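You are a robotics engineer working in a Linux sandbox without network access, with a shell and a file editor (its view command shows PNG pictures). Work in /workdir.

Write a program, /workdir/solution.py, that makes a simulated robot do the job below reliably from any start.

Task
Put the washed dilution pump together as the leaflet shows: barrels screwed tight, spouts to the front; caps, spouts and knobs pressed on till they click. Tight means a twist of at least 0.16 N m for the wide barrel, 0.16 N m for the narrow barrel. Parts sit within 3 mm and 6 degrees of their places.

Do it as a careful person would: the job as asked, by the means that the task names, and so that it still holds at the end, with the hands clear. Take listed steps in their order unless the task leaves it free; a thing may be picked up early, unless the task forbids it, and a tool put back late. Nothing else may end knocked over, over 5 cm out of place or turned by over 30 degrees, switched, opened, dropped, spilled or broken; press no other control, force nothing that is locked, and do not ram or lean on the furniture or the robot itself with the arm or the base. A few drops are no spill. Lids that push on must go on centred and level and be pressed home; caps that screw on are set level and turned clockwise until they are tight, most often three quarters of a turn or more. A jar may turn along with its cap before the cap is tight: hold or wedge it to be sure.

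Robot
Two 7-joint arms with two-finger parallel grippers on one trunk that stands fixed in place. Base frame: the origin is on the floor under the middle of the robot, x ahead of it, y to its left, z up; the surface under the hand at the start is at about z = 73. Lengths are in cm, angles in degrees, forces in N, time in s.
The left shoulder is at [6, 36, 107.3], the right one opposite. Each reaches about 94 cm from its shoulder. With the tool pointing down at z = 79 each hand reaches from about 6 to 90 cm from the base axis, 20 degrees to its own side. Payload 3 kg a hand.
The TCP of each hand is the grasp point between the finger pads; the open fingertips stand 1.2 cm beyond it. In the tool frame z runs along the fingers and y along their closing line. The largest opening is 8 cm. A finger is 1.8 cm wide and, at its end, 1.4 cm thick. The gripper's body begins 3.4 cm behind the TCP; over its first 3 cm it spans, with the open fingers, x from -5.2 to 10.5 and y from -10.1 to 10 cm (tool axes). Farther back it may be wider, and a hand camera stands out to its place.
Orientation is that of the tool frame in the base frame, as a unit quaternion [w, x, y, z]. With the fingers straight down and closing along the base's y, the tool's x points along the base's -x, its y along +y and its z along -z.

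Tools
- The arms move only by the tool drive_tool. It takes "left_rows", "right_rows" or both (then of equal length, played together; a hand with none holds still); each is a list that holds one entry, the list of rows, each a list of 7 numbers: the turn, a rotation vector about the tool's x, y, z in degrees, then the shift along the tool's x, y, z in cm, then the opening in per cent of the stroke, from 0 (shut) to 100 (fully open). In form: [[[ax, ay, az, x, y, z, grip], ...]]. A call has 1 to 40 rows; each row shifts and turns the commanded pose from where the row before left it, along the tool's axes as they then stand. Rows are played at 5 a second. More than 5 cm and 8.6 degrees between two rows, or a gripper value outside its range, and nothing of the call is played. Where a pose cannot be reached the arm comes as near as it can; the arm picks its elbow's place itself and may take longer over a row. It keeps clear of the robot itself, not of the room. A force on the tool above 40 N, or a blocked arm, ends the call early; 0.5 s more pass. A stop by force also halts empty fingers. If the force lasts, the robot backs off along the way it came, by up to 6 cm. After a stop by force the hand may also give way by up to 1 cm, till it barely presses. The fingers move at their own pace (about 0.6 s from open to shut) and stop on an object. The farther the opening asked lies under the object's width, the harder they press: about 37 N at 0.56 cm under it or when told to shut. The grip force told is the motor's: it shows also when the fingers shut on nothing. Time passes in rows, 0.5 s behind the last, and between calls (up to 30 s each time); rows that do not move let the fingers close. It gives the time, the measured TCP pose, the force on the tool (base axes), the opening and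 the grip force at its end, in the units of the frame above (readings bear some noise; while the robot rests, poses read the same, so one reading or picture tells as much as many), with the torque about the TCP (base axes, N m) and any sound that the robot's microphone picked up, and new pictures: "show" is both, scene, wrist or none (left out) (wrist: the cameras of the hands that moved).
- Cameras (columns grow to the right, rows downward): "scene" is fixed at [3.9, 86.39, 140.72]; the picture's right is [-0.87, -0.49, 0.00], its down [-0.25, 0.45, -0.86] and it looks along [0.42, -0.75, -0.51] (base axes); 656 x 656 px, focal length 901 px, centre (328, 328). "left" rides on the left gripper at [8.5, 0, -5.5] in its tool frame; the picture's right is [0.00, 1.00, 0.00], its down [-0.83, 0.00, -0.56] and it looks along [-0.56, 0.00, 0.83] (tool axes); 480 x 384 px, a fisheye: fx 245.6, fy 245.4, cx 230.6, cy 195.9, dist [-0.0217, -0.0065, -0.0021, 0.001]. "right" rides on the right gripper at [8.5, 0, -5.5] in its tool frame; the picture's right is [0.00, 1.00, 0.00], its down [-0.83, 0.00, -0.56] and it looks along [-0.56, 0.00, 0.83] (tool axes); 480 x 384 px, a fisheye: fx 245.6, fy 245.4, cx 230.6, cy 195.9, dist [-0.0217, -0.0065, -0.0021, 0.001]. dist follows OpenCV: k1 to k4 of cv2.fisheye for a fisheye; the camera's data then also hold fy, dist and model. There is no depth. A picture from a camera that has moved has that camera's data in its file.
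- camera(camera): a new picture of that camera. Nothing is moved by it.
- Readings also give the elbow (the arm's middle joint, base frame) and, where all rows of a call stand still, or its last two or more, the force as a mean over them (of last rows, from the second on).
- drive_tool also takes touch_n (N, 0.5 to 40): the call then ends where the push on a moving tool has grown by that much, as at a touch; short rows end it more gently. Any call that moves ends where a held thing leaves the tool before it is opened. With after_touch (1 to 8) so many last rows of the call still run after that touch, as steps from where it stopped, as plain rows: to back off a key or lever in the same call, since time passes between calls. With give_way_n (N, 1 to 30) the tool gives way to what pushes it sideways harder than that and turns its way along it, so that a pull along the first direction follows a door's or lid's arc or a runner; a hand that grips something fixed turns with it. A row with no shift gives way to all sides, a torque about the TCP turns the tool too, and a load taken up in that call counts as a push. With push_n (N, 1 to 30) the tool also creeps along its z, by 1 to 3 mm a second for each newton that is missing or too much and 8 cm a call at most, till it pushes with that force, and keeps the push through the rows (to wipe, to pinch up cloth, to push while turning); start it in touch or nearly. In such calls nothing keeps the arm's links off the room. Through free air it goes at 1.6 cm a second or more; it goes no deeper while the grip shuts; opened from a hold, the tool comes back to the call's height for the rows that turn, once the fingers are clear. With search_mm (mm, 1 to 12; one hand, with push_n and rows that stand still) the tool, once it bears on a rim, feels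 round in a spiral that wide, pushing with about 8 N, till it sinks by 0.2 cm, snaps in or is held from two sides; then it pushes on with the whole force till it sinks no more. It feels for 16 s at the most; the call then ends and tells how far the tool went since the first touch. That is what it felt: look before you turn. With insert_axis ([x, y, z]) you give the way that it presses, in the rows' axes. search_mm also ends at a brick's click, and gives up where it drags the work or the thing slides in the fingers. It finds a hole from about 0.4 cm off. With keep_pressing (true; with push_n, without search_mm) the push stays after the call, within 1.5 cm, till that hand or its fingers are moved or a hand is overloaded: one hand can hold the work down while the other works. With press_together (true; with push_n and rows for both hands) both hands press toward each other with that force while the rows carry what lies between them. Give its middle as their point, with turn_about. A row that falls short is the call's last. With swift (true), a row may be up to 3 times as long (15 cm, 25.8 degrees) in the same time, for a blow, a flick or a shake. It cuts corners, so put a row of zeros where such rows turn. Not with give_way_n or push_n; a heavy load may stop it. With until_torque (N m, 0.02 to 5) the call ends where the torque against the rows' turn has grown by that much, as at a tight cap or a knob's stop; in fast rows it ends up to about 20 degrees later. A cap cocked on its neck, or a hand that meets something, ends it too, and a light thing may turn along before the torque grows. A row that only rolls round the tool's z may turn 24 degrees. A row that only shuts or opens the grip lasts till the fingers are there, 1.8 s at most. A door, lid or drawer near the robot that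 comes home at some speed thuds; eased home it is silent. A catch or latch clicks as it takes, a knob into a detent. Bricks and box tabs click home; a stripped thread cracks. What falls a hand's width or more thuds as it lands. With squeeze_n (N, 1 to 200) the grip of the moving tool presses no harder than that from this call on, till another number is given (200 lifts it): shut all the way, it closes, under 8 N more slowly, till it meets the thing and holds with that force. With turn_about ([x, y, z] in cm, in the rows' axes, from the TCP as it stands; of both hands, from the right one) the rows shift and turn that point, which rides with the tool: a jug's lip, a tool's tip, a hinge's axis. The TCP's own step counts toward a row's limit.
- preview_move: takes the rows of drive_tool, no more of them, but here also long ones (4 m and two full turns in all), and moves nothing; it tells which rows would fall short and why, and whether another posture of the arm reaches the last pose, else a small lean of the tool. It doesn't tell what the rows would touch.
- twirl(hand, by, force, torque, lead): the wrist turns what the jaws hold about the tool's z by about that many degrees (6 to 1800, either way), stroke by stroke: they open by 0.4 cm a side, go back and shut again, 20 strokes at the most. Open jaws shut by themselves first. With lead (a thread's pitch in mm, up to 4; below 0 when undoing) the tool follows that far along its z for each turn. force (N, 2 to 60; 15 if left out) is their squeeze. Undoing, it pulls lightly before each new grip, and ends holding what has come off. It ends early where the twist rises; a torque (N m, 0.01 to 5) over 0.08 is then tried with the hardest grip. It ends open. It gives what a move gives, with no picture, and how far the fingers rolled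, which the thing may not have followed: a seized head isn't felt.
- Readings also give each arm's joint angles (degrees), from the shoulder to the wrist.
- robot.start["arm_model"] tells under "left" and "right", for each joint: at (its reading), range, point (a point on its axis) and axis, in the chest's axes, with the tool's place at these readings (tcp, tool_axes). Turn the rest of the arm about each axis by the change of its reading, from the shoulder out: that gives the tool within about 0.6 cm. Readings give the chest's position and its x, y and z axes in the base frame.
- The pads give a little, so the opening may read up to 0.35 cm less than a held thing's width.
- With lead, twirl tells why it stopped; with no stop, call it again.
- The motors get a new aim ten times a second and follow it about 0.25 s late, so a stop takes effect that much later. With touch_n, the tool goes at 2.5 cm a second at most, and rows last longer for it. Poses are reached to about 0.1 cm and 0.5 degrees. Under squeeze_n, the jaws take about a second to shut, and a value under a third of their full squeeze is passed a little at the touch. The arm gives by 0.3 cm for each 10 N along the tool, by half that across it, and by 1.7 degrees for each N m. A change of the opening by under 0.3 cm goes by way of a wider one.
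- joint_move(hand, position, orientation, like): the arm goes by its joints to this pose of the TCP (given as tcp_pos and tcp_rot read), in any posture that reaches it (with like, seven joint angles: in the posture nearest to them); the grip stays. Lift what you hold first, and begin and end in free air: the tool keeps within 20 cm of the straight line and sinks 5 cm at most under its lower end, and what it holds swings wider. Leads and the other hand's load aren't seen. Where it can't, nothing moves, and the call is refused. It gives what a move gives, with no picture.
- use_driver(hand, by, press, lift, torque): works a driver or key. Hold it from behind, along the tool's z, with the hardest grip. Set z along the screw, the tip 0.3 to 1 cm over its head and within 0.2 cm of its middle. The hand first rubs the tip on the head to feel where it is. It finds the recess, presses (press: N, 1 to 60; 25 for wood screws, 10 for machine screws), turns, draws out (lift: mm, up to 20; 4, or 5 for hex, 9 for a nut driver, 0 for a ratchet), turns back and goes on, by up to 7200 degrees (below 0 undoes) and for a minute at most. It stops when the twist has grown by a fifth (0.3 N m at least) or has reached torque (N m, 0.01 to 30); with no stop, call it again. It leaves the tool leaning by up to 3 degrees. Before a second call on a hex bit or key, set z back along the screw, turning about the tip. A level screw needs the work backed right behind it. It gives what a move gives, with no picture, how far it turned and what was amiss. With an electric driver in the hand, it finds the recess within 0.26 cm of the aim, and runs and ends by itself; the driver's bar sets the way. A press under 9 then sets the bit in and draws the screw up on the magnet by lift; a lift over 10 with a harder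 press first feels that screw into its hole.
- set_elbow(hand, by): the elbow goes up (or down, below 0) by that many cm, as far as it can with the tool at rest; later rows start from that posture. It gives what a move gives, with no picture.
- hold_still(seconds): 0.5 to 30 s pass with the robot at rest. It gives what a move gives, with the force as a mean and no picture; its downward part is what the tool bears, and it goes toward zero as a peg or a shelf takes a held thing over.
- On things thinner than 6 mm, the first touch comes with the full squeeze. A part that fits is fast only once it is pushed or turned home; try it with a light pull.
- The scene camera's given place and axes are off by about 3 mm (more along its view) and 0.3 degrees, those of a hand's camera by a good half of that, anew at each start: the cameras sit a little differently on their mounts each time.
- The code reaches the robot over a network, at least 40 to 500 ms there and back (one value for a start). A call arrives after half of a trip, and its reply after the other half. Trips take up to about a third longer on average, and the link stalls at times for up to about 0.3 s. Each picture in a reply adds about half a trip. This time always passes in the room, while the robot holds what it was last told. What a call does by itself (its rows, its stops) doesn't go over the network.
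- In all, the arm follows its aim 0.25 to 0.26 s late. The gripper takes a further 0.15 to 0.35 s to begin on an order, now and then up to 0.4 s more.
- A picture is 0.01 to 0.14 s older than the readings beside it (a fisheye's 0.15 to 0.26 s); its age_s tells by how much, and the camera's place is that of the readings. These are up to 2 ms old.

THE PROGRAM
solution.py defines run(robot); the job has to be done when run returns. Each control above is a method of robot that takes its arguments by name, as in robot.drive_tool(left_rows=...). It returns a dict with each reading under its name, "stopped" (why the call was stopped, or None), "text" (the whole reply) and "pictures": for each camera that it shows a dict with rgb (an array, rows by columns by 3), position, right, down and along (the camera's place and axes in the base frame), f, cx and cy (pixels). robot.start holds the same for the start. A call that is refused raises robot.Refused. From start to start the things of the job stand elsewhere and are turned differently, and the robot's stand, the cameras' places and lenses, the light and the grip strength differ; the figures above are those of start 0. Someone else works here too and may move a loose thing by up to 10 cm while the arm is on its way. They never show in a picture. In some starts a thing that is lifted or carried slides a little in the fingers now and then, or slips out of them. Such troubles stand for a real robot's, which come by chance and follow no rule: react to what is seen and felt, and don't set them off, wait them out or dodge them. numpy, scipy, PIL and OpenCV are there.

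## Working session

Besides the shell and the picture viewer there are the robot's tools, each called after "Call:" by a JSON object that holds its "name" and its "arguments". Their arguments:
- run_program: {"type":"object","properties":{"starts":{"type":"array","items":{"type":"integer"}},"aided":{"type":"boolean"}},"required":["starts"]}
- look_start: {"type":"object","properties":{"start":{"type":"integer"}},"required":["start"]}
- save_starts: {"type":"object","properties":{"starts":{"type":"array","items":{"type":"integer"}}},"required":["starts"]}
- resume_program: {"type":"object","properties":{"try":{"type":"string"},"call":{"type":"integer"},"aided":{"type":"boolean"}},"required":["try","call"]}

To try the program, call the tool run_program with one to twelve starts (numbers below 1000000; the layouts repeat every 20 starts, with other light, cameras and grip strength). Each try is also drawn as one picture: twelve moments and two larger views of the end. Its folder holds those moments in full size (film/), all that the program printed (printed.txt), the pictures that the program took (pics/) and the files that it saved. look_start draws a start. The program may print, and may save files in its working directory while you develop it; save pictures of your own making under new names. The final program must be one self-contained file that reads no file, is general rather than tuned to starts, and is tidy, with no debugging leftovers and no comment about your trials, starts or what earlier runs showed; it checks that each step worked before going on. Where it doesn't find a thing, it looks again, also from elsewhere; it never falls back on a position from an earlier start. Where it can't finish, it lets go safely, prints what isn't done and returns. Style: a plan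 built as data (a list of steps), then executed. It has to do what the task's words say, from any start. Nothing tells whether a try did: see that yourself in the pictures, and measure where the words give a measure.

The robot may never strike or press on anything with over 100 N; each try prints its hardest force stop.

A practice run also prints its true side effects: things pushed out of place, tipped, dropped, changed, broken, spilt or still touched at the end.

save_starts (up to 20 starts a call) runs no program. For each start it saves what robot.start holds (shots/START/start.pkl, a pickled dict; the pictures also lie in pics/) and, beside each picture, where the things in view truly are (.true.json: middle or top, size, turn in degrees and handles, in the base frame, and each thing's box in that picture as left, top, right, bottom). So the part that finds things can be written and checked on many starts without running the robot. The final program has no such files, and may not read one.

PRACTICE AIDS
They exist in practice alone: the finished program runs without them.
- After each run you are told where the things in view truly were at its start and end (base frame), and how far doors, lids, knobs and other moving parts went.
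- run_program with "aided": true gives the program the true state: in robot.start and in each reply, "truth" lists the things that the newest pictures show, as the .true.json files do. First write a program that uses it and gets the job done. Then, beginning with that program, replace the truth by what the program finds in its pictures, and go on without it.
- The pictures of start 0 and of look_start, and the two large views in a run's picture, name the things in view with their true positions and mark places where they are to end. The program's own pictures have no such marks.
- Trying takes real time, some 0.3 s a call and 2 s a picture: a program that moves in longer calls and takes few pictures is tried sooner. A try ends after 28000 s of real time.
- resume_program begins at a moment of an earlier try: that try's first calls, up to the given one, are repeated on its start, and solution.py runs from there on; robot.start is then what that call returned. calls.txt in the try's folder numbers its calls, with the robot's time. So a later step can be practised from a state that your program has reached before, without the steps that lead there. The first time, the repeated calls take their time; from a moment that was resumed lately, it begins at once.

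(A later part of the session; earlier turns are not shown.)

```bash
cd /workdir; cat src/h_*
```

```text
# ----------------------------------------------------------------------------- choosing grips, views and ways

LENS, GAZE = np.array([8.5, 0, -5.5]), unit([-0.56, 0, 0.83])
LINK_RADIUS = 6.5
SIDE_LIMIT = 56.0           # arms and hands stay this near to the robot's middle line
TRAVEL_ROOM = 2.5
END_ROOM = 1.1              # a swing may begin and end with this little room
APART = 14.0                # hands that pass a part come and go along their own length for this far
BACK_OFF = 2.0              # the fingers come and go along their own length for this far


def backed(tool, by=BACK_OFF):
    return tool @ pose_of(np.multiply.outer(by, -Z))


@dataclass(eq=False)
class Hold:
    """A hand's hold on a part: the tool's pose and opening for taking it, and the part's pose in the tool frame."""
    hand: Hand
    part: Part
    grip: Grip
    tool: np.ndarray
    gape: float
    inside: np.ndarray
    cost: float


class Planner:
    def __init__(self, world, hands):
        self.world, self.hands = world, hands
        self.parks = {hand: pose_of((39, -45 * hand.arm.hand, 114), turn(Z, -90 * hand.arm.hand) @ DOWN) for hand in hands}
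        self.parked = {hand: hand.arm.posture(self.parks[hand][None])[1] for hand in hands}
        self.barred = {hand: [] for hand in hands}      # places to which the hand has failed to get

    def other(self, hand):
        return self.hands[1 - self.hands.index(hand)]

    def is_parked(self, hand):
        return hand.off(self.parks[hand]) < 3

    def stray(self, hand, tools):
        """The cost of reaching over to the other arm's side, or to where this hand has failed to get."""
        cost = 0.25 * (hand.arm.hand * tools[:, 1, 3] - 6).clip(0)
        return cost + sum(12 * (length(tools[:, :2, 3] - place[:2]) < 6) for place in self.barred[hand])

    def hand_room(self, tools, opening, points):
        """Free room round the fingers and round the rest of the hand."""
        over_floor = HAND.lowest(tools) - self.world.floor(tools[:, :3, 3], 10)
        return (fingers_shape(round(opening, 1)).gaps(tools, points, TRAVEL_ROOM + 0.1),
                np.minimum(HAND.gaps(tools, points, TRAVEL_ROOM + 0.1), over_floor))

    def arm_room(self, hand, joints, points, other_parks=True):
        """Free room between the arm and the things, the table, the sides and the other arm."""
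        mine, other = hand.arm.spheres(joints), self.other(hand)
        beside = cKDTree(other.arm.spheres(self.parked[other] if other_parks else other.joints[None])[0]).query(mine)[0] - LINK_RADIUS
        within = np.minimum(SIDE_LIMIT - np.abs(mine[..., 1]), beside).min(1)
        things = cKDTree(points).query(mine[:, :-3], distance_upper_bound=15)[0]
        return np.minimum(within, np.minimum(things, mine[:, :-3, 2] - self.world.table).min(1)) - LINK_RADIUS

    def rate(self, hands, tools, opening, points):
        """For each hand, the cost of each tool pose: infinite if it is out of reach or too near to something."""
        costs = {hand: np.full(len(tools), np.inf) for hand in hands}
        if not len(tools):
            return costs
        fingers, body = self.hand_room(tools, opening, points)
        slack = np.minimum(fingers / 0.8, body / 2.5)
        free = np.flatnonzero(slack > 0.15)
        for hand in hands if len(free) else ():
            strain, joints = hand.arm.posture(tools[free])
            least = np.minimum(slack[free], self.arm_room(hand, joints, points) / 5).clip(None, 1)
            cost = strain + 10 * (1 - least) ** 2 + self.stray(hand, tools[free])
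            costs[hand][free] = np.where((least > 0.15) & (strain < 50), cost, np.inf)
        return costs

    def cheapest(self, costs, tools, opening, points, own, width):
        """The index of the cheapest tool pose that the hand can leave both with the part and without it."""
        rises = np.outer((0.7, 1.5, 2.5, 4, 6, 8, 11), Z)
        for index in np.argsort(costs)[:40]:
            if np.isfinite(costs[index]):
                back = backed(tools[index], np.linspace(0.3, 1, 3) * BACK_OFF)
                empty = self.hand_room(np.concatenate([back, shifted(back[-1], rises)]), opening, np.concatenate([points, own[index]]))
                fingers, body = np.hstack([empty, self.hand_room(shifted(tools[index], rises), width, points)])
                if fingers.min() > 0.1 and body.min() > 0.25:
                    return index
        return None

    def holds(self, part, bold=0, without=()):
        """The best way for each hand to take the part with each of its grips.

        Bold also tries other pinches, the rim of the pads, and wide open fingers of which one sweeps the part in."""
        kind, points = part.kind, self.world.obstacles([part, *without], bold)
        own = carry(part.pose, kind.shape.skin)
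        slides = (0, 0.45, -0.45) if bold and kind is not BAR_KIND else (0,)
        sweeps = (0, 1, -1) if bold and np.ptp(own[:, 2]) < 0.97 * np.ptp(own[:, 0]) + 0.3 and kind.shape.reach < 3 else (0,)
        choices = kind.grips + (pinches(kind.shape, part.pose) if bold and tilt_of(part.pose) > 30 else [])
        found = []
        for grip, sweep in itertools.product(choices, sweeps):
            gape = round(WIDEST if sweep else grip.opening, 1)
            aside = pose_of(sweep * (WIDEST - grip.opening) / 2 * Y)
            spins, slid = grid(grip.spins or kind.spins, slides).T
            spun = part.pose @ pose_of(rot=turn(Z, spins))
            tools = spun @ grip.tool @ pose_of(np.outer(slid, X))
            if tilt_of(tools).max() < 128:
                continue
            spare = np.minimum(self.world.over_floor(fingers_shape(gape), tools @ aside),
                               fingers_shape(gape).lowest(tools @ aside) - own[:, 2].min() + 0.1)
            tools = shifted(tools, np.outer((0.12 - spare).clip(0), Z))
            inside = inverse(tools) @ spun
            x, y, z = np.moveaxis(carry(inside, grip.line), -1, 0)
            bite = np.minimum(0.9 - np.abs(x), 0.95 - np.abs(z - 0.2)).max(1)
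            roll = np.abs(tools[:, 2, 1])
            fit = (tilt_of(tools) > 128) & (bite > 0.15) & (np.abs(y).max(1) < 0.25)
            fit &= roll < (0.15 if sweep else 0.43 if grip.width > 0.6 else 1)
            for miss in part.misses:
                fit &= (length(tools[:, :3, 3] - miss[:3, 3]) > 1.5) | (length(turn_vector(tools[:, :3, :3] @ miss[:3, :3].T)) > 25)
            if fit.any():
                fit[fit] = (fingers_shape(round(grip.width, 1)).gaps(tools[fit], own, 1) > -0.15) & (HAND.gaps(tools[fit], own, 1) > 0.25)
            extra = (grip.cost + 8 * (0.6 - bite).clip(0) + 8 * roll + (180 - tilt_of(tools)) / 30 + 3 * abs(sweep))[fit]
            tools, inside = tools[fit] @ aside, inside[fit]
            for hand, costs in self.rate(self.hands, tools, gape, points).items():
                best = self.cheapest(costs + extra, tools, gape, points, [own] * len(tools), grip.width)
                if best is not None:
                    cost = costs[best] + extra[best] + 2 * self.is_parked(hand)
                    found.append(Hold(hand, part, grip, tools[best], gape, inside[best], cost))
        return sorted(found, key=lambda hold: hold.cost)

    def placing(self, hold, goals, extra, lean):
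        """The cost and the part's pose of the best goal at which the hand, leaning no more than so, can let go of it."""
        points, opening = self.world.obstacles([hold.part]), hold.grip.opening
        tools = goals @ inverse(hold.inside)
        fit = (tilt_of(tools) > 180 - lean) & (self.world.over_floor(fingers_shape(round(opening, 1)), tools) > 0.1)
        costs = self.rate([hold.hand], tools[fit], opening, points)[hold.hand] + extra[fit]
        best = self.cheapest(costs, tools[fit], opening, points, carry(goals[fit], hold.part.kind.shape.skin), hold.grip.width)
        return (np.inf, None) if best is None else (costs[best], goals[fit][best])

    def seats(self, step):
        """The part's poses at the end of its way in, what each costs, and how far the hand may lean there."""
        lifts, spins = grid(np.arange(0, step.play + 0.01, 0.3), step.spins or step.kind.spins).T
        poses = shifted(self.world.base @ step.entered @ pose_of(rot=turn(Z, spins)), np.outer(lifts, Z))
        return poses, 3 * lifts + 0.1 * np.abs(spins) * bool(step.spins), 55

    def stands(self, kind, pose):
        """Poses on the bare table for a part that was found so: to come to rest more upright or, failing that, just in the open."""
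        (places, room), tilt = self.world.free_spots(), tilt_of(pose)
        awkward = 1.5 * (14 - room).clip(0) + 0.15 * length(places - pose[:3, 3]) + 0.15 * length(places - (50, 8, TABLE))
        awkward += 0.6 * np.maximum(40 - places[:, 0], places[:, 0] - 70).clip(0) + 0.5 * (np.abs(places[:, 1]) - 28).clip(0)
        awkward += 30 * (length(places[:, :2] - pose[:2, 3]) < 6)
        spots = distinct([(-awkward[k], pose_of(places[k])) for k in np.argsort(awkward)[:150] if room[k] > kind.shape.reach + 2], 8)[:3]
        rots = [(turn(Z, yaw), 0.0) for yaw in range(0, 360, 30) if kind is not SPOUT_KIND]
        across = 90 if abs(wrap(heading(pose[:3, 2]) - 90)) > 45 else 270
        for rot in turn(Z, np.arange(0, 360, 30)) @ pose[:3, :3]:
            rots.append((rot, 45 + 0.1 * abs(wrap(heading(rot[:, 2]) - across)) * (30 < tilt < 150)))
        for lean in range(8, 181, 8) if kind.spins == ROUND and tilt > 30 else ():
            rest = kind.topples_to(lean + 8)
            if rest < tilt - 20:
                rots += [(turn(Z, yaw) @ turn(Y, side * lean), rest / 6 + abs(lean - rest) / 6)
                         for side in (1, -1) for yaw in range(0, 360, 30)]
        goals = [(kind.resting(rot, spot[:3, 3] + lift * Z), cost + 5 * lift - 0.3 * worth)
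                 for worth, spot in spots for rot, cost in rots for lift in (0, 0.5)]
        return np.array([goal for goal, _ in goals]).reshape(-1, 4, 4), np.array([cost for _, cost in goals]), 110

    def pairing(self, holds, goals, enough=np.inf):
        """The hold that is best for both taking the part and letting it go at one of the goals."""
        best = enough, None
        for hold in holds:
            if hold.cost < best[0]:
                deeper = replace(hold, inside=shifted(hold.inside, -0.12 * Z))
                best = min(best, (hold.cost + self.placing(deeper, *goals)[0], hold), key=lambda item: item[0])
        return best

    def takers(self, hand, part, step):
        """The holds with which the hand, if it were given the part, would best put it in its place."""
        holds = [Hold(hand, part, grip, None, grip.opening, inverse(grip.tool), grip.cost)
                 for grip in sorted(part.kind.grips, key=lambda grip: grip.cost)[:14] if tilt_of(grip.tool) > 130]
        holds = [replace(hold, cost=hold.cost + self.placing(hold, *self.seats(step))[0]) for hold in holds]
        return sorted((hold for hold in holds if np.isfinite(hold.cost)), key=lambda hold: hold.cost)

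    def meeting(self, giver, between):
        """The cost and the pose of the giver's tool at which the other hand can best come to this pose in its frame."""
        pair, inward = (giver, self.other(giver)), giver.arm.hand
        lean, aim, roll = grid(np.arange(0, 91, 15), np.arange(-15, 46, 30), np.arange(0, 360, 30)).T
        tools = pose_of((45, 0, self.world.table + 22), turn(Z, inward * (90 - aim)) @ turn(Y, -lean) @ DOWN @ turn(Z, roll))
        tools = tools[(tilt_of(tools @ between) > 80) & (inward * (tools @ between)[:, 1, 2] < 0.1)]
        if not len(tools):
            return np.inf, None
        strain = sum(hand.arm.posture(poses)[0] for hand, poses in zip(pair, (tools, tools @ between)))
        shifts = grid((-4, 4, 12), (-6, 6), (-5, 1, 8))
        tools = shifted(tools[np.argsort(strain)[:5], None], shifts).reshape(-1, 4, 4)
        costs, points, spheres = 0.2 * (tools[:, 2, 3] - tools[:, 2, 3].min()), self.world.obstacles(), []
        for hand, poses in zip(pair, (tools, tools @ between)):
            costs += sum(self.rate([hand], backed(poses, by), STROKE, points)[hand] for by in (0, APART)) / 4
            costs[np.minimum(*self.hand_room(poses, STROKE, points)) < TRAVEL_ROOM] = np.inf
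            spheres.append(hand.arm.spheres(hand.arm.posture(poses)[1])[:, :-3])
        costs[length(spheres[0][:, None] - spheres[1][:, :, None]).min((1, 2)) < 2 * LINK_RADIUS + 5] = np.inf
        return costs.min(), tools[costs.argmin()]

    def relay(self, hold, takers, enough=np.inf):
        """The cost of passing the part to the other hand, the tool's pose for giving it, and the hold of the hand that takes it."""
        giving, best, tries = whole_hand(round(hold.grip.opening, 1)).skin, (enough, None, None), 0
        giving, backs = giving[length(giving) < 16], np.array([0, 1.5, 4])[:, None]
        for taker in takers:
            if taker.cost > best[0] - 2 or tries > 2:
                break
            inside = taker.inside @ pose_of(rot=turn(Z, taker.grip.spins or taker.part.kind.spins))
            between = hold.inside @ inverse(inside)
            ways = np.concatenate([backed(between, backs), shifted(between, backs[1:, None] * Z)])
            room = whole_hand(round(taker.gape, 1)).gaps(ways.reshape(-1, 4, 4), giving, 1.5).reshape(ways.shape[:2]).min(0)
            for k in np.argsort(-room)[:2] if room.max() > 0.3 else ():
                cost, tool = self.meeting(hold.hand, between[k]) if room[k] > 0.3 else (np.inf, None)
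                cost, tries = cost + taker.cost + 3 * (1.5 - room[k]), tries + 1
                if cost < best[0]:
                    best = cost, tool, replace(taker, tool=tool @ between[k], inside=inside[k])
        return best

    def relaying(self, holds, step, enough):
        """The hold that is best for both taking the part and passing it on."""
        best, takers = (enough, None), functools.cache(lambda hand: self.takers(self.other(hand), holds[0].part, step))
        for hold in holds[:12]:
            if hold.cost < best[0] - 4:
                cost, _, taker = self.relay(hold, takers(hold.hand), best[0] - hold.cost)
                best = (hold.cost + cost, hold) if taker else best
        return best

    def choose(self, part, aims):
        """A hold on the part and the aim that it serves best. An aim is a step, or None for standing it somewhere better."""
        for bold in range(4):
            holds, best = self.holds(part, bold), (np.inf, None, None)
            for aim in aims:
                toll = aim.toll if aim else 14
                if best[0] > toll + 4:
                    if aim and aim.relayed:
                        cost, hold = self.relaying(holds, aim, best[0] - toll)
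                    else:
                        cost, hold = self.pairing(holds, self.seats(aim) if aim else self.stands(part.kind, part.pose), best[0] - toll)
                    best = (cost + toll, hold, aim) if hold else best
            if best[1]:
                break
        return best[1:]

    def blocker(self, part):
        """A loose part that is in the hand's or the arm's way to this one, and can itself be taken."""
        def distance(other):
            return length(other.middle - part.middle) - 2.2 * other.kind.shape.height

        near = sorted((other for other in self.world.parts if other.pose is not None and other is not part and not other.fitted
                       and other.kind is not SPOUT_KIND and distance(other) < 12), key=distance)
        if not near or not self.holds(part, 1, near):
            return None
        for count in (1, 2, len(near)):
            for without in itertools.combinations(near[:5] if count < 3 else near, count):
                if self.holds(part, 1, without):
                    movable = next((other for other in without if self.choose(other, [None])[0]), None)
                    if movable:
                        return movable
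        return None

    def viewpoint(self, hands, target, distance, earlier=(), without=(), side=None):
        """A hand and a tool pose from which its camera has the target in clear view, from a given side or a new one."""
        yaw, pitch, away = grid(np.arange(0, 360, 30), (-15, 0, 17, 34), distance * np.array([1, 1.25, 1.6, 2])).T
        rots = turn(Z, yaw) @ DOWN @ turn(Y, pitch)
        tools = pose_of(target - (rots @ (LENS + np.outer(away, GAZE))[..., None])[..., 0], rots)
        eyes, everything = carry(tools, LENS), self.world.obstacles()
        sight = target + np.linspace(0.12, 0.8, 16)[:, None, None] * (eyes - target)
        hidden = cKDTree(self.world.obstacles(without)).query(sight, distance_upper_bound=2)[0].min(0)
        extra = 8 * (away / distance - 1) + 8 * ramp(hidden, 1.6, 0.6)
        extra += np.abs(pitch - 5) / 8 if side is None else (angle_between(eyes - target, side) - angle_between(eyes - target, side).min()) / 2
        for view in earlier:
            extra += 12 * ramp(angle_between(eyes - target, view.eye - target), 45, 10)
        extra[np.minimum(*self.hand_room(tools, STROKE, everything)) < TRAVEL_ROOM] = np.inf
        found = []
        for hand in hands:
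            strain, joints = hand.arm.posture(tools)
            room = self.arm_room(hand, joints, everything)
            costs = extra + strain + self.stray(hand, tools) + 5 * ramp(room, 5, 2) + 100 * (room < 2)
            costs += np.abs(joints - hand.joints).max(1) / 60 + 3 * self.is_parked(hand)
            found.append((costs.min(), hand, tools[costs.argmin()]))
        cost, hand, tool = min(found, key=lambda item: item[0])
        if cost > 60:
            raise Trouble("there is no place to look from")
        return hand, tool

    def travel_room(self, tools, opening, points, hold):
        room = np.minimum(*self.hand_room(tools, opening, points))
        if hold:
            shape, poses = hold.part.kind.shape, tools @ hold.inside
            over_floor = shape.lowest(poses) - self.world.floor(tools[:, :3, 3], 5)
            room = np.minimum(room, np.minimum(shape.gaps(poses, points, TRAVEL_ROOM + 0.1), over_floor))
        return room

    def crossing(self, hand, target, hold):
        """The lowest clear swing from over the hand to over the target: its tool poses, its last joints, and how far
        down from there the way is open."""
        points, opening, other = self.world.obstacles(), max(hand.opening, hand.grip * STROKE / 100), self.other(hand)
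        if hold and hold.hand is other:
            held = carry(hold.inside, hold.part.kind.shape.skin)
            points, hold = np.vstack([points, carry(other.pose, np.vstack([whole_hand(STROKE).skin[::4], held]))]), None
        rises = np.array([0, 1.5, 3, 4.5, 6, 8, 10, 13, 16, 20, 25, 30])
        tops, overs = (shifted(pose, np.outer(rises, Z)) for pose in (hand.pose, target))
        (_, starts), (strain, goals) = hand.arm.posture(tops), hand.arm.posture(overs)
        starts = starts - starts[0] + hand.joints
        first_room, last_room = (self.travel_room(poses, opening, points, hold) for poses in (tops, overs))
        pairs = itertools.product(np.flatnonzero(first_room > END_ROOM), np.flatnonzero((last_room > END_ROOM) & (strain < 50)))
        best = -np.inf, None
        for a, b in sorted(pairs, key=lambda pair: rises[pair[0]] + rises[pair[1]]):
            extent = length(tops[a, :3, 3] - overs[b, :3, 3]) + np.abs(goals[b] - starts[a]).max() / 5
            share = (1 - np.cos(np.linspace(0, np.pi, 4 + int(extent / 2)))) / 2
            joints = starts[a] + np.outer(share, goals[b] - starts[a])
            way = hand.arm.forward(joints)[0]
            way[:, :3, 3] += np.outer(1 - share, (tops[a] - way[0])[:3, 3]) + np.outer(share, (overs[b] - way[-1])[:3, 3])
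            wanted = np.minimum(END_ROOM - 0.1 + 0.2 * extent * np.minimum(share, 1 - share), TRAVEL_ROOM - 0.3)
            arm_room = self.arm_room(hand, joints, points, other_parks=False)
            spare = min((self.travel_room(way, opening, points, hold) / wanted).min() - 1, (arm_room.min() - min(1.0, arm_room[0] - 0.5)) / 3)
            if spare > best[0]:
                low = overs[min([b, *np.flatnonzero(last_room > TRAVEL_ROOM)])]
                best = spare, ([tops[a], *way[2:-2:2], overs[b]], goals[b], low)
            if spare >= 0:
                break
        if best[0] < -0.5:
            raise NoWay("there is no clear way there")
        return best[1]
```

```bash
cd /workdir; cat src/i_* src/j_*
```

```text
# ----------------------------------------------------------------------------- doing the work

# For each look over the table: the cameras' x, the left one's y, the right one's y, the hands' turn and their lean.
SURVEY = ((34, 38, -8, 0, 15), (34, 14, -32, 0, 15), (56, 14, -32, 0, 15),
          (56, 38, -8, 0, 15), (78, 38, -8, 170, 25), (78, 14, -32, 170, 25))
SURVEY_HEIGHT = 105.0
TIGHT = 0.25                # N m, with a margin over what counts as tight
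THREAD = 3.0                # mm a turn
ATTEMPTS = 12


class Fitter:
    """Carries out the steps of the plan, one hand at a time."""

    def __init__(self, robot, plan):
        self.link = Link(robot)
        self.hands = self.link.hands
        self.world = World(plan)
        self.planner = Planner(self.world, self.hands)
        self.hold, self.overview, self.surveys = None, [], 0

    # ---- getting about

    def check(self, hand, reply, target=None):
        """Raises if the move lost the part, was stopped or fell short."""
        hold = self.hold
        if hold and hold.hand is hand and hand.opening < min(0.6 * hold.grip.width, hold.grip.width - 0.2):
            self.let_go()
            fall = self.world.over_floor(hold.part.kind.shape, hold.part.pose)
            self.world.put(hold.part, shifted(hold.part.pose, -fall * Z))
            hold.part.dropped, hold.part.misses = True, []
            self.withdraw(hand, 5)
            raise Trouble(f"the {hold.part.kind.name} slipped from the fingers")
        if target is not None and hand.off(target) > 1.0:
            self.planner.barred[hand].append(target[:3, 3])
            raise Trouble(f"the {hand.side} hand did not get there: {reply.get('stopped')}")

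    def cross(self, hand, target):
        """Goes up, over and down."""
        way, joints, low = self.planner.crossing(hand, target, self.hold)
        if hand.off(way[0]) > 0.5:
            self.check(hand, hand.go(way[0], pitch=3.0, rest=0))
        try:
            reply = hand.swing_to(way[-1], joints)
        except Trouble:
            reply = hand.go(*way[1:], pitch=3.0)
        self.check(hand, reply, way[-1])
        if hand.off(low) > 1.0:
            self.check(hand, hand.go(low, pitch=3.0, rest=1), low)
        if hand.off(target) > 1.0:
            self.check(hand, hand.feel(target), target)

    def move(self, hand, target):
        """Goes to the target directly or, if that way is shut, by way of the open space before the shoulder."""
        try:
            self.cross(hand, target)
        except NoWay:
            self.cross(hand, pose_of((50, -18 * hand.arm.hand, 100), DOWN))
            self.cross(hand, target)

    def park(self, hand):
        if not self.planner.is_parked(hand):
            self.move(hand, self.planner.parks[hand])

    def travel(self, hand, target):
        self.park(self.planner.other(hand))
        self.move(hand, target)

    def rise(self, hand, height):
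        self.check(hand, hand.shift(height * Z, pitch=0.7))

    def withdraw(self, hand, height=1.0, **options):
        """Draws the open fingers back along their length, and goes up."""
        back = backed(hand.pose)
        path = [hand.line(hand.pose, back, 0.7, eased=False), hand.line(back, shifted(back, height * Z), 1.2)]
        return self.link.drive({hand: np.concatenate(path)}, **options)

    # ---- looking

    def snap(self, hand):
        return self.link.views(hand.stay(show="wrist"))[0]

    def look(self, hands, target, distance, earlier=(), **options):
        hand, tool = self.planner.viewpoint(hands, target, distance, earlier, **options)
        self.travel(hand, tool)
        return self.snap(hand)

    def survey(self):
        """Looks over the whole table with both hands, from other places each time, and finds what is on it."""
        left, right = self.hands
        self.link.drive({hand: hand.path([shifted(hand.pose, max(0.1, SURVEY_HEIGHT - hand.pose[2, 3]) * Z)]) for hand in self.hands}, rest=0)
        offset = 5 * bearing(150 * self.surveys) * (self.surveys > 0)
        self.overview, self.surveys = [], self.surveys + 1
        for x, left_y, right_y, yaw, lean in SURVEY:
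            paths = {}
            for hand, y, side in ((left, left_y, -1), (right, right_y, 1)):
                rot = turn(Z, side * yaw) @ DOWN @ turn(Y, lean)
                paths[hand] = hand.path([pose_of((*((x, y, 0) + offset - rot @ LENS)[:2], SURVEY_HEIGHT), rot)])
            self.overview += self.link.views(self.link.drive(paths, show="wrist"))
        self.world.survey(self.overview)

    def park_both(self):
        for hand in sorted(self.hands, key=lambda hand: hand.arm.hand * hand.pose[1, 3]):
            self.park(hand)

    def study_base(self, hands, count):
        """Takes close views of the base, for its place and for the cameras' mounts."""
        views = []
        for hand in hands:
            own = []
            for _ in range(count):
                own.append(self.look([hand], carry(self.world.base, 5 * Z), 21, own))
            views += own
        return views

    def locate(self, part):
        """Looks closely at the place where the part was last seen, and round it, till it shows clearly or twice alike."""
        views, guess, end, before = [], part.pose, None, None
        for distance in (28, 26, 22, 20, 20) if part.dropped else (21, 19, 26, 20):
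            views = views[-2:] + [self.look(self.hands, part.last_seen, distance, views, without=[part], side=end)]
            score = len(views) > 1 and self.world.recognise(part, views, 18 if part.dropped else 13, guess)
            if score:
                sure = score > CLEAR or before is not None and length(part.middle - before) < 0.5
                guess, before, end = part.pose, part.middle, part.unseen_end(views) if end is None else None
                if sure and end is None and (max(length(view.eye - part.middle) for view in views[-2:]) < 27 or distance <= 20):
                    break
        if part.pose is None:
            self.world.mirages.append((part.kind, part.last_seen))
            part.last_seen = None
            raise Trouble(f"the {part.kind.name} is not where it was")
        part.dropped = False
        return views

    def seek(self, part):
        """Picks the next likeliest place of a lost part: from the last look over the table, or from a new one."""
        part.searches += 1
        if not part.dropped and part.searches % 3:
            self.world.assign([part.kind], Sheet(*WORK_AREA), self.overview, 0.05 if part.kind.is_ball else 0.2)
        if part.last_seen is None:
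            part.dropped = False
            self.park_both()
            self.survey()
            self.park_both()
        if part.last_seen is None:
            self.world.mirages = []
            raise Trouble(f"the {part.kind.name} is nowhere to be seen")

    def has_slid(self, view):
        """Whether the view shows that the held part has slid down or swung in the fingers; if so, notes how it sits now."""
        hold, shape = self.hold, self.hold.part.kind.shape
        before, axes, pivot = view.tool @ hold.inside, view.tool[:3, :3], view.tool[:3, 3]
        slid = [shifted(turned(before, turn(axes[:, 1], angle), pivot), -drop * Z)
                for angle in (range(-24, 25, 4) if shape.reach > 3.5 else [0]) for drop in (0, 0.4, 0.8)]
        shifts = grid((-0.15, 0, 0.15), [0], np.linspace(-0.2, 0.2, 5)) @ axes.T
        poses = [fit(shape, pose, [view], (0.15, 0.03, 0.15, 0.7, 3, 0.7), axes, (3, 2, 1.5, 1.5), pivot=pivot)
                 for pose in [before] + [pose for _, pose in scan(shape, slid, shifts, [view])[:3]]]
        scores = [match(shape, pose, [view]) for pose in poses]
        pose = poses[np.argmax(scores)]
        if max(scores) < max(scores[0] + 0.18, 0.45) or length(carry(pose, shape.hull) - carry(before, shape.hull)).max() < 0.35:
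            return False
        hold.inside = inverse(view.tool) @ pose
        return True

    # ---- taking and putting

    def hover(self, hold):
        """Brings the open hand over the part and gives the view from there."""
        hand, back = hold.hand, backed(hold.tool)
        top = carry(hold.part.pose, hold.part.kind.shape.hull)[:, 2].max()
        hand.grip = 100 * hold.gape / STROKE
        self.travel(hand, shifted(back, max(0, top + TRAVEL_ROOM + 0.2 - fingers_shape(STROKE).lowest(back)) * Z))
        return self.link.views(hand.stay(2, show="wrist"))[0]

    def grasp(self, hold, tool, height=1.0):
        hand = hold.hand
        if not hand.go(backed(tool), tool, pitch=0.5, touch_n=4).get("stopped"):
            hand.settle(tool)
        if hand.off(tool) < 0.5:
            hand.open_to(0)
        if hand.off(tool) > 0.5 or not -0.45 < hand.opening - hold.grip.width < 0.3:
            hand.open_to(hold.gape)
            self.withdraw(hand, height)
            raise Trouble(f"the fingers did not get the {hold.part.kind.name}")
        hold.inside = shifted(hold.inside, (tool[:3, 3] - hand.pose[:3, 3]) @ tool[:3, :3] * (1, 0, 1))
        self.hold, hold.part.pose = hold, None

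    def take(self, hold, views):
        part, shape = hold.part, hold.part.kind.shape
        part.misses.append(hold.tool)
        view = self.hover(hold)
        pose = fit(shape, part.pose, views + [view], (0.3, 0.3, 0.3, 3, 3, 3), windows=(4, 3, 2, 1.5))
        if part.kind.proof(pose, [view]) < 0.15:
            part.misses.pop()
            raise Trouble(f"the {part.kind.name} has been moved")
        self.grasp(hold, shifted(hold.tool, (carry(pose, shape.middle) - part.middle) * (1, 1, 0)))
        self.rise(hold.hand, 3)

    def pass_on(self, step):
        """Gives the held part to the other hand, which grips it as the step needs."""
        giver, hand = self.hold, self.planner.other(self.hold.hand)
        takers = self.planner.takers(hand, giver.part, step)
        for _ in range(3):
            _, tool, taker = self.planner.relay(giver, takers)
            if taker is None:
                raise Trouble(f"the {step.kind.name} can't be passed on as it is held")
            self.travel(giver.hand, tool)
            views = [self.snap(giver.hand)]
            self.check(giver.hand, {})
            if not self.has_slid(views[0]):
                break
        pose, hand.grip = giver.hand.pose @ giver.inside, 100 * taker.gape / STROKE
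        self.cross(hand, backed(pose @ inverse(taker.inside), APART))
        try:
            views += self.link.views(hand.go(backed(pose @ inverse(taker.inside), 6), pitch=1.5, show="wrist"))
            pose = fit(step.kind.shape, pose, views, (0.15, 0.15, 0.15, 2, 2, 2), windows=(4, 3, 2, 1.5))
            self.grasp(taker, pose @ inverse(taker.inside), height=0)
            giver.hand.open_to(giver.grip.opening, rows=2)
        finally:
            empty = self.planner.other(self.hold.hand)
            empty.go(backed(empty.pose, 3), pitch=0.7, rest=0)
            empty.go(backed(empty.pose, APART - 3), pitch=2.0)
            self.check(self.hold.hand, {})

    def let_go(self):
        hold, self.hold = self.hold, None
        hold.hand.open_to(hold.grip.opening, rows=2)
        self.world.put(hold.part, hold.hand.pose @ hold.inside)

    def approach(self, goals, headroom):
        """Brings the held part over the best of some goals, checks it there by eye, and gives the tool's pose at the goal."""
        hold = self.hold
        for _ in range(3):
            _, goal = self.planner.placing(hold, *goals)
            if goal is None:
                break
            self.travel(hold.hand, shifted(goal, (headroom + TRAVEL_ROOM + 0.3) * Z) @ inverse(hold.inside))
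            view = self.snap(hold.hand)
            self.check(hold.hand, {})
            if not self.has_slid(view):
                return goal, view
        raise Trouble(f"the {hold.part.kind.name} can't be put there as it is held")

    def stand_down(self, or_back=False):
        """Puts the held part on a free spot of the table, as upright as the hold allows, or back where it was."""
        hold = self.hold
        origin = hold.tool @ hold.inside
        goals, costs, lean = self.planner.stands(hold.part.kind, origin)
        if or_back:
            goals, costs = np.concatenate([goals, origin[None]]), np.append(costs, 10)
        goal, _ = self.approach((goals, costs, lean), 0)
        self.check(hold.hand, hold.hand.feel(shifted(goal, -0.15 * Z) @ inverse(hold.inside), pitch=0.3, touch=3))
        self.leave()

    def leave(self):
        """Lets go of a part that is to be taken again."""
        hold = self.hold
        self.let_go()
        hold.part.misses = []
        self.withdraw(hold.hand, 2)

    def sink(self, step, tool):
        """Lowers the part into its place, feeling for the way in wherever it is held up. Tells whether it is in."""
        hand = self.hold.hand
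        above = shifted(tool, max(0, step.mouth + 0.4 - step.entry) * Z)
        if not hand.feel(above).get("stopped"):
            hand.settle(above)
        for _ in range(4):
            deepest = shifted(hand.pose, (tool[2, 3] - step.overtravel - hand.pose[2, 3]) * Z)
            reply = hand.feel(deepest, pitch=0.3, touch=3)
            self.check(hand, reply)
            left = hand.pose[2, 3] - tool[2, 3]
            if self.link.clicked or left < 0.45 and step.finish != "screw":
                return True
            self.check(hand, hand.push_down(8, rows=3, search_mm=4))
            sunk = left - (hand.pose[2, 3] - tool[2, 3])
            if left - sunk < 0.45 or sunk < 0.15:
                return self.link.clicked or -0.45 - step.play < left - sunk < 0.45
        return False

    def press(self, hand):
        """Presses the held part on till it clicks."""
        for force in (12, 20, 30):
            if not self.link.clicked:
                self.check(hand, hand.push_down(force))
        return self.link.clicked

    def insert(self, step):
        hand = self.hold.hand
        for _ in range(3):
            base = self.world.base
            goal, view = self.approach(self.planner.seats(step), max(0, step.mouth - step.entry))
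            if not self.world.follow_base([view]):
                self.refind_base(hand)
                continue
            tool = self.world.base @ inverse(base) @ goal @ inverse(self.hold.inside)
            self.link.clicked = False
            if self.sink(step, tool) and (step.finish != "click" or self.press(hand)):
                return
            self.rise(hand, max(0, tool[2, 3] + step.mouth - step.entry - hand.pose[2, 3]) + 1)
        raise Trouble(f"the {step.kind.name} would not go in")

    def refind_base(self, hand):
        views = []
        for _ in range(3):
            views.append(self.look([hand], carry(self.world.base, 5 * Z), 34, views))
        if not self.world.follow_base(views):
            self.world.find_base(views)

    def screw(self, step):
        hold, hand = self.hold, self.hold.hand
        barrel = self.world.base @ step.entered
        along = inverse(hand.pose) @ barrel
        if length(along[:2, 3]) > 0.2 or tilt_of(along) < 178:
            self.let_go()
            hold.part.pose = barrel
            upright = [h for h in self.planner.holds(hold.part) if h.hand is hand and tilt_of(h.inside) > 179 and h.inside[2, 3] > 5]
            if not upright:
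                raise Trouble(f"the {step.kind.name} can't be gripped from above")
            self.withdraw(hand)
            self.hover(upright[0])
            self.grasp(upright[0], upright[0].tool)
        hand.push_down(5, rows=3)
        self.hold, hold.part.pose, rolled = None, barrel, 0.0
        for _ in range(2):
            reply = self.link.call("twirl", hand=hand.side, by=1300, force=30, torque=TIGHT, lead=THREAD)
            rolled += float(reply.get("fingers rolled") or 0)
            hand.grip = 100 * hand.opening / STROKE
            if "rose to the torque" in reply["text"]:
                if rolled > 700:
                    return
                self.link.call("twirl", hand=hand.side, by=-rolled - 90, force=30, lead=-THREAD)
                hand.open_to(hold.grip.opening)
                break
        raise Trouble(f"the {step.kind.name} did not come tight")

    def inspect(self, step, hand):
        """Draws back from the part and checks by eye that it sits in its place; if in doubt, from elsewhere too."""
        views = self.link.views(self.withdraw(hand, 5, show="wrist"))
        self.world.follow_base(views)
        if not step.kind.is_ball and self.world.seated(step, views[0]):
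            return True
        views = []
        for _ in range(2):
            views.append(self.look([hand], carry(self.world.base @ step.home, 2 * Z), 19, views, side=Z if step.kind.is_ball else None))
            self.world.follow_base(views[-1:])
            if self.world.seated(step, views[-1]):
                return True
        return False

    # ---- one step

    def make_room(self, part):
        other = self.planner.blocker(part)
        if other is None:
            part.misses = []
            raise Trouble(f"there is no room to take the {part.kind.name}")
        views = self.locate(other)
        hold, _ = self.planner.choose(other, [None])
        if hold:
            self.take(hold, views)
            self.stand_down()

    def attempt(self, step, part):
        """Brings the part into its place, or at least nearer to that. Tells whether it is there."""
        if part.last_seen is None:
            self.seek(part)
        views = self.locate(part)
        if step.finish == "rest" and self.world.is_home(step, part):
            return True
        hold, aim = self.planner.choose(part, [*step.ways, None])
        if hold is None:
            self.make_room(part)
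            return False
        self.take(hold, views)
        if aim is None:
            self.stand_down()
            return False
        if aim.relayed:
            self.pass_on(step)
            aim = step
        self.insert(aim)
        if aim is not step:
            self.leave()
            return False
        hand = self.hold.hand
        if step.finish == "screw":
            self.screw(step)
        else:
            self.let_go()
        if not self.inspect(step, hand):
            raise Trouble(f"the {part.kind.name} does not sit in its place")
        return True

    def free_hand(self):
        """Puts down what is held: in a good place if there is a way to one, else gently on what lies below."""
        try:
            if self.hold:
                self.stand_down(or_back=True)
        except FAULTS as trouble:
            print(f"  {trouble}")
        if self.hold:
            hand, self.hold.part.dropped = self.hold.hand, True
            hand.feel(shifted(hand.pose, (self.world.table - hand.pose[2, 3]) * Z), touch=3)
            self.leave()

    def carry_out(self, step):
        for _ in range(ATTEMPTS):
            loose = [part for part in self.world.parts if part.kind is step.kind and not part.fitted]
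            part = min(loose, key=lambda part: (part.last_seen is None, len(part.misses)))
            try:
                if self.attempt(step, part):
                    part.pose, part.fitted = self.world.base @ step.home, True
                    return True
            except FAULTS as trouble:
                print(f"  {trouble}")
                self.free_hand()
        return False

    def prepare(self):
        for last in (False, False, True):
            try:
                self.survey()
                break
            except FAULTS:
                if last:
                    raise
        self.park_both()
        self.world.calibrate(self.overview + self.study_base(self.hands[::-1], 3))


# ----------------------------------------------------------------------------- the plan

@dataclass(frozen=True)
class Step:
    """One part's way into the pump. Heights are those of its foot over the table."""
    kind: Kind
    place: tuple            # x and y in the base's frame
    mouth: float            # where it first meets the pump
    entry: float            # how far down the hand takes it
    seat: float             # where it ends
    finish: str = "rest"    # rest, screw or click
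    play: float = 0.0       # how much higher it may be let go
    yaw: float = 0.0
    clearness: float = 0.3  # how well a picture must bear out that it is in place
    spins: tuple = ()       # the turns at which it may go in, if not those of its kind
    relayed: bool = False   # whether one hand fetches the part and the other puts it in
    toll: float = 0.0       # the cost of a detour

    @property
    def entered(self):
        return pose_of((*self.place, self.entry), turn(Z, self.yaw))

    @property
    def home(self):
        return pose_of((*self.place, self.seat), turn(Z, self.yaw))

    @property
    def overtravel(self):
        return 0.0 if self.play else 0.35

    @property
    def ways(self):
        """The step itself and its detours. A spout can't stand by itself; to be gripped anew, it is stood loosely in its hole."""
        loosely = replace(self, entry=self.entry + 0.4, finish="rest", play=0.01, spins=tuple(range(-105, 106, 15)), toll=14)
        return [self] + [replace(self, relayed=True, toll=5)] * (self.kind.shape.reach > 1.7) + [loosely] * (self.kind is SPOUT_KIND)


WIDE, NARROW = (1.7, 4.5), (1.7, -4.5)

PLAN = [
    Step(LARGE_BALL, WIDE, mouth=6.2, entry=6.0, seat=3.0, play=0.9),
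    Step(SMALL_BALL, NARROW, mouth=6.2, entry=6.3, seat=3.6, play=0.9),
    Step(BLUE_CAGE, WIDE, mouth=6.2, entry=5.0, seat=5.0, play=0.6),
    Step(ORANGE_CAGE, NARROW, mouth=6.2, entry=5.0, seat=5.0, play=0.6),
    Step(WIDE_BARREL, WIDE, mouth=7.7, entry=5.9, seat=5.0, finish="screw"),
    Step(NARROW_BARREL, NARROW, mouth=7.7, entry=5.9, seat=5.0, finish="screw"),
    Step(WIDE_PLUNGER, WIDE, mouth=13.5, entry=7.8, seat=7.7, play=1.2, clearness=0.1),
    Step(NARROW_PLUNGER, NARROW, mouth=13.5, entry=7.8, seat=7.7, play=1.2, clearness=0.1),
    Step(BLUE_CAP, WIDE, mouth=17.05, entry=12.7, seat=12.7, finish="click"),
    Step(ORANGE_CAP, NARROW, mouth=17.05, entry=12.7, seat=12.7, finish="click"),
    Step(SPOUT_KIND, (-3.7, 4.5), mouth=5.0, entry=3.85, seat=3.85, finish="click", yaw=180),
    Step(SPOUT_KIND, (-3.7, -4.5), mouth=5.0, entry=3.85, seat=3.85, finish="click", yaw=180),
    Step(BAR_KIND, (1.7, 0.0), mouth=17.05, entry=15.2, seat=15.2, yaw=90),
    Step(KNOB_KIND, WIDE, mouth=17.05, entry=16.0, seat=16.0, finish="click"),
    Step(KNOB_KIND, NARROW, mouth=17.05, entry=16.0, seat=16.0, finish="click"),
]


def run(robot):
    fitter, left = Fitter(robot, PLAN), list(PLAN)
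    try:
        fitter.prepare()
        while left and fitter.carry_out(left[0]):
            print(f"{left.pop(0).kind.name}: in place")
        fitter.park_both()
    except FAULTS as trouble:
        print(trouble)
    print("not done: " + ", ".join(step.kind.name for step in left) if left else "the pump is put together")
```

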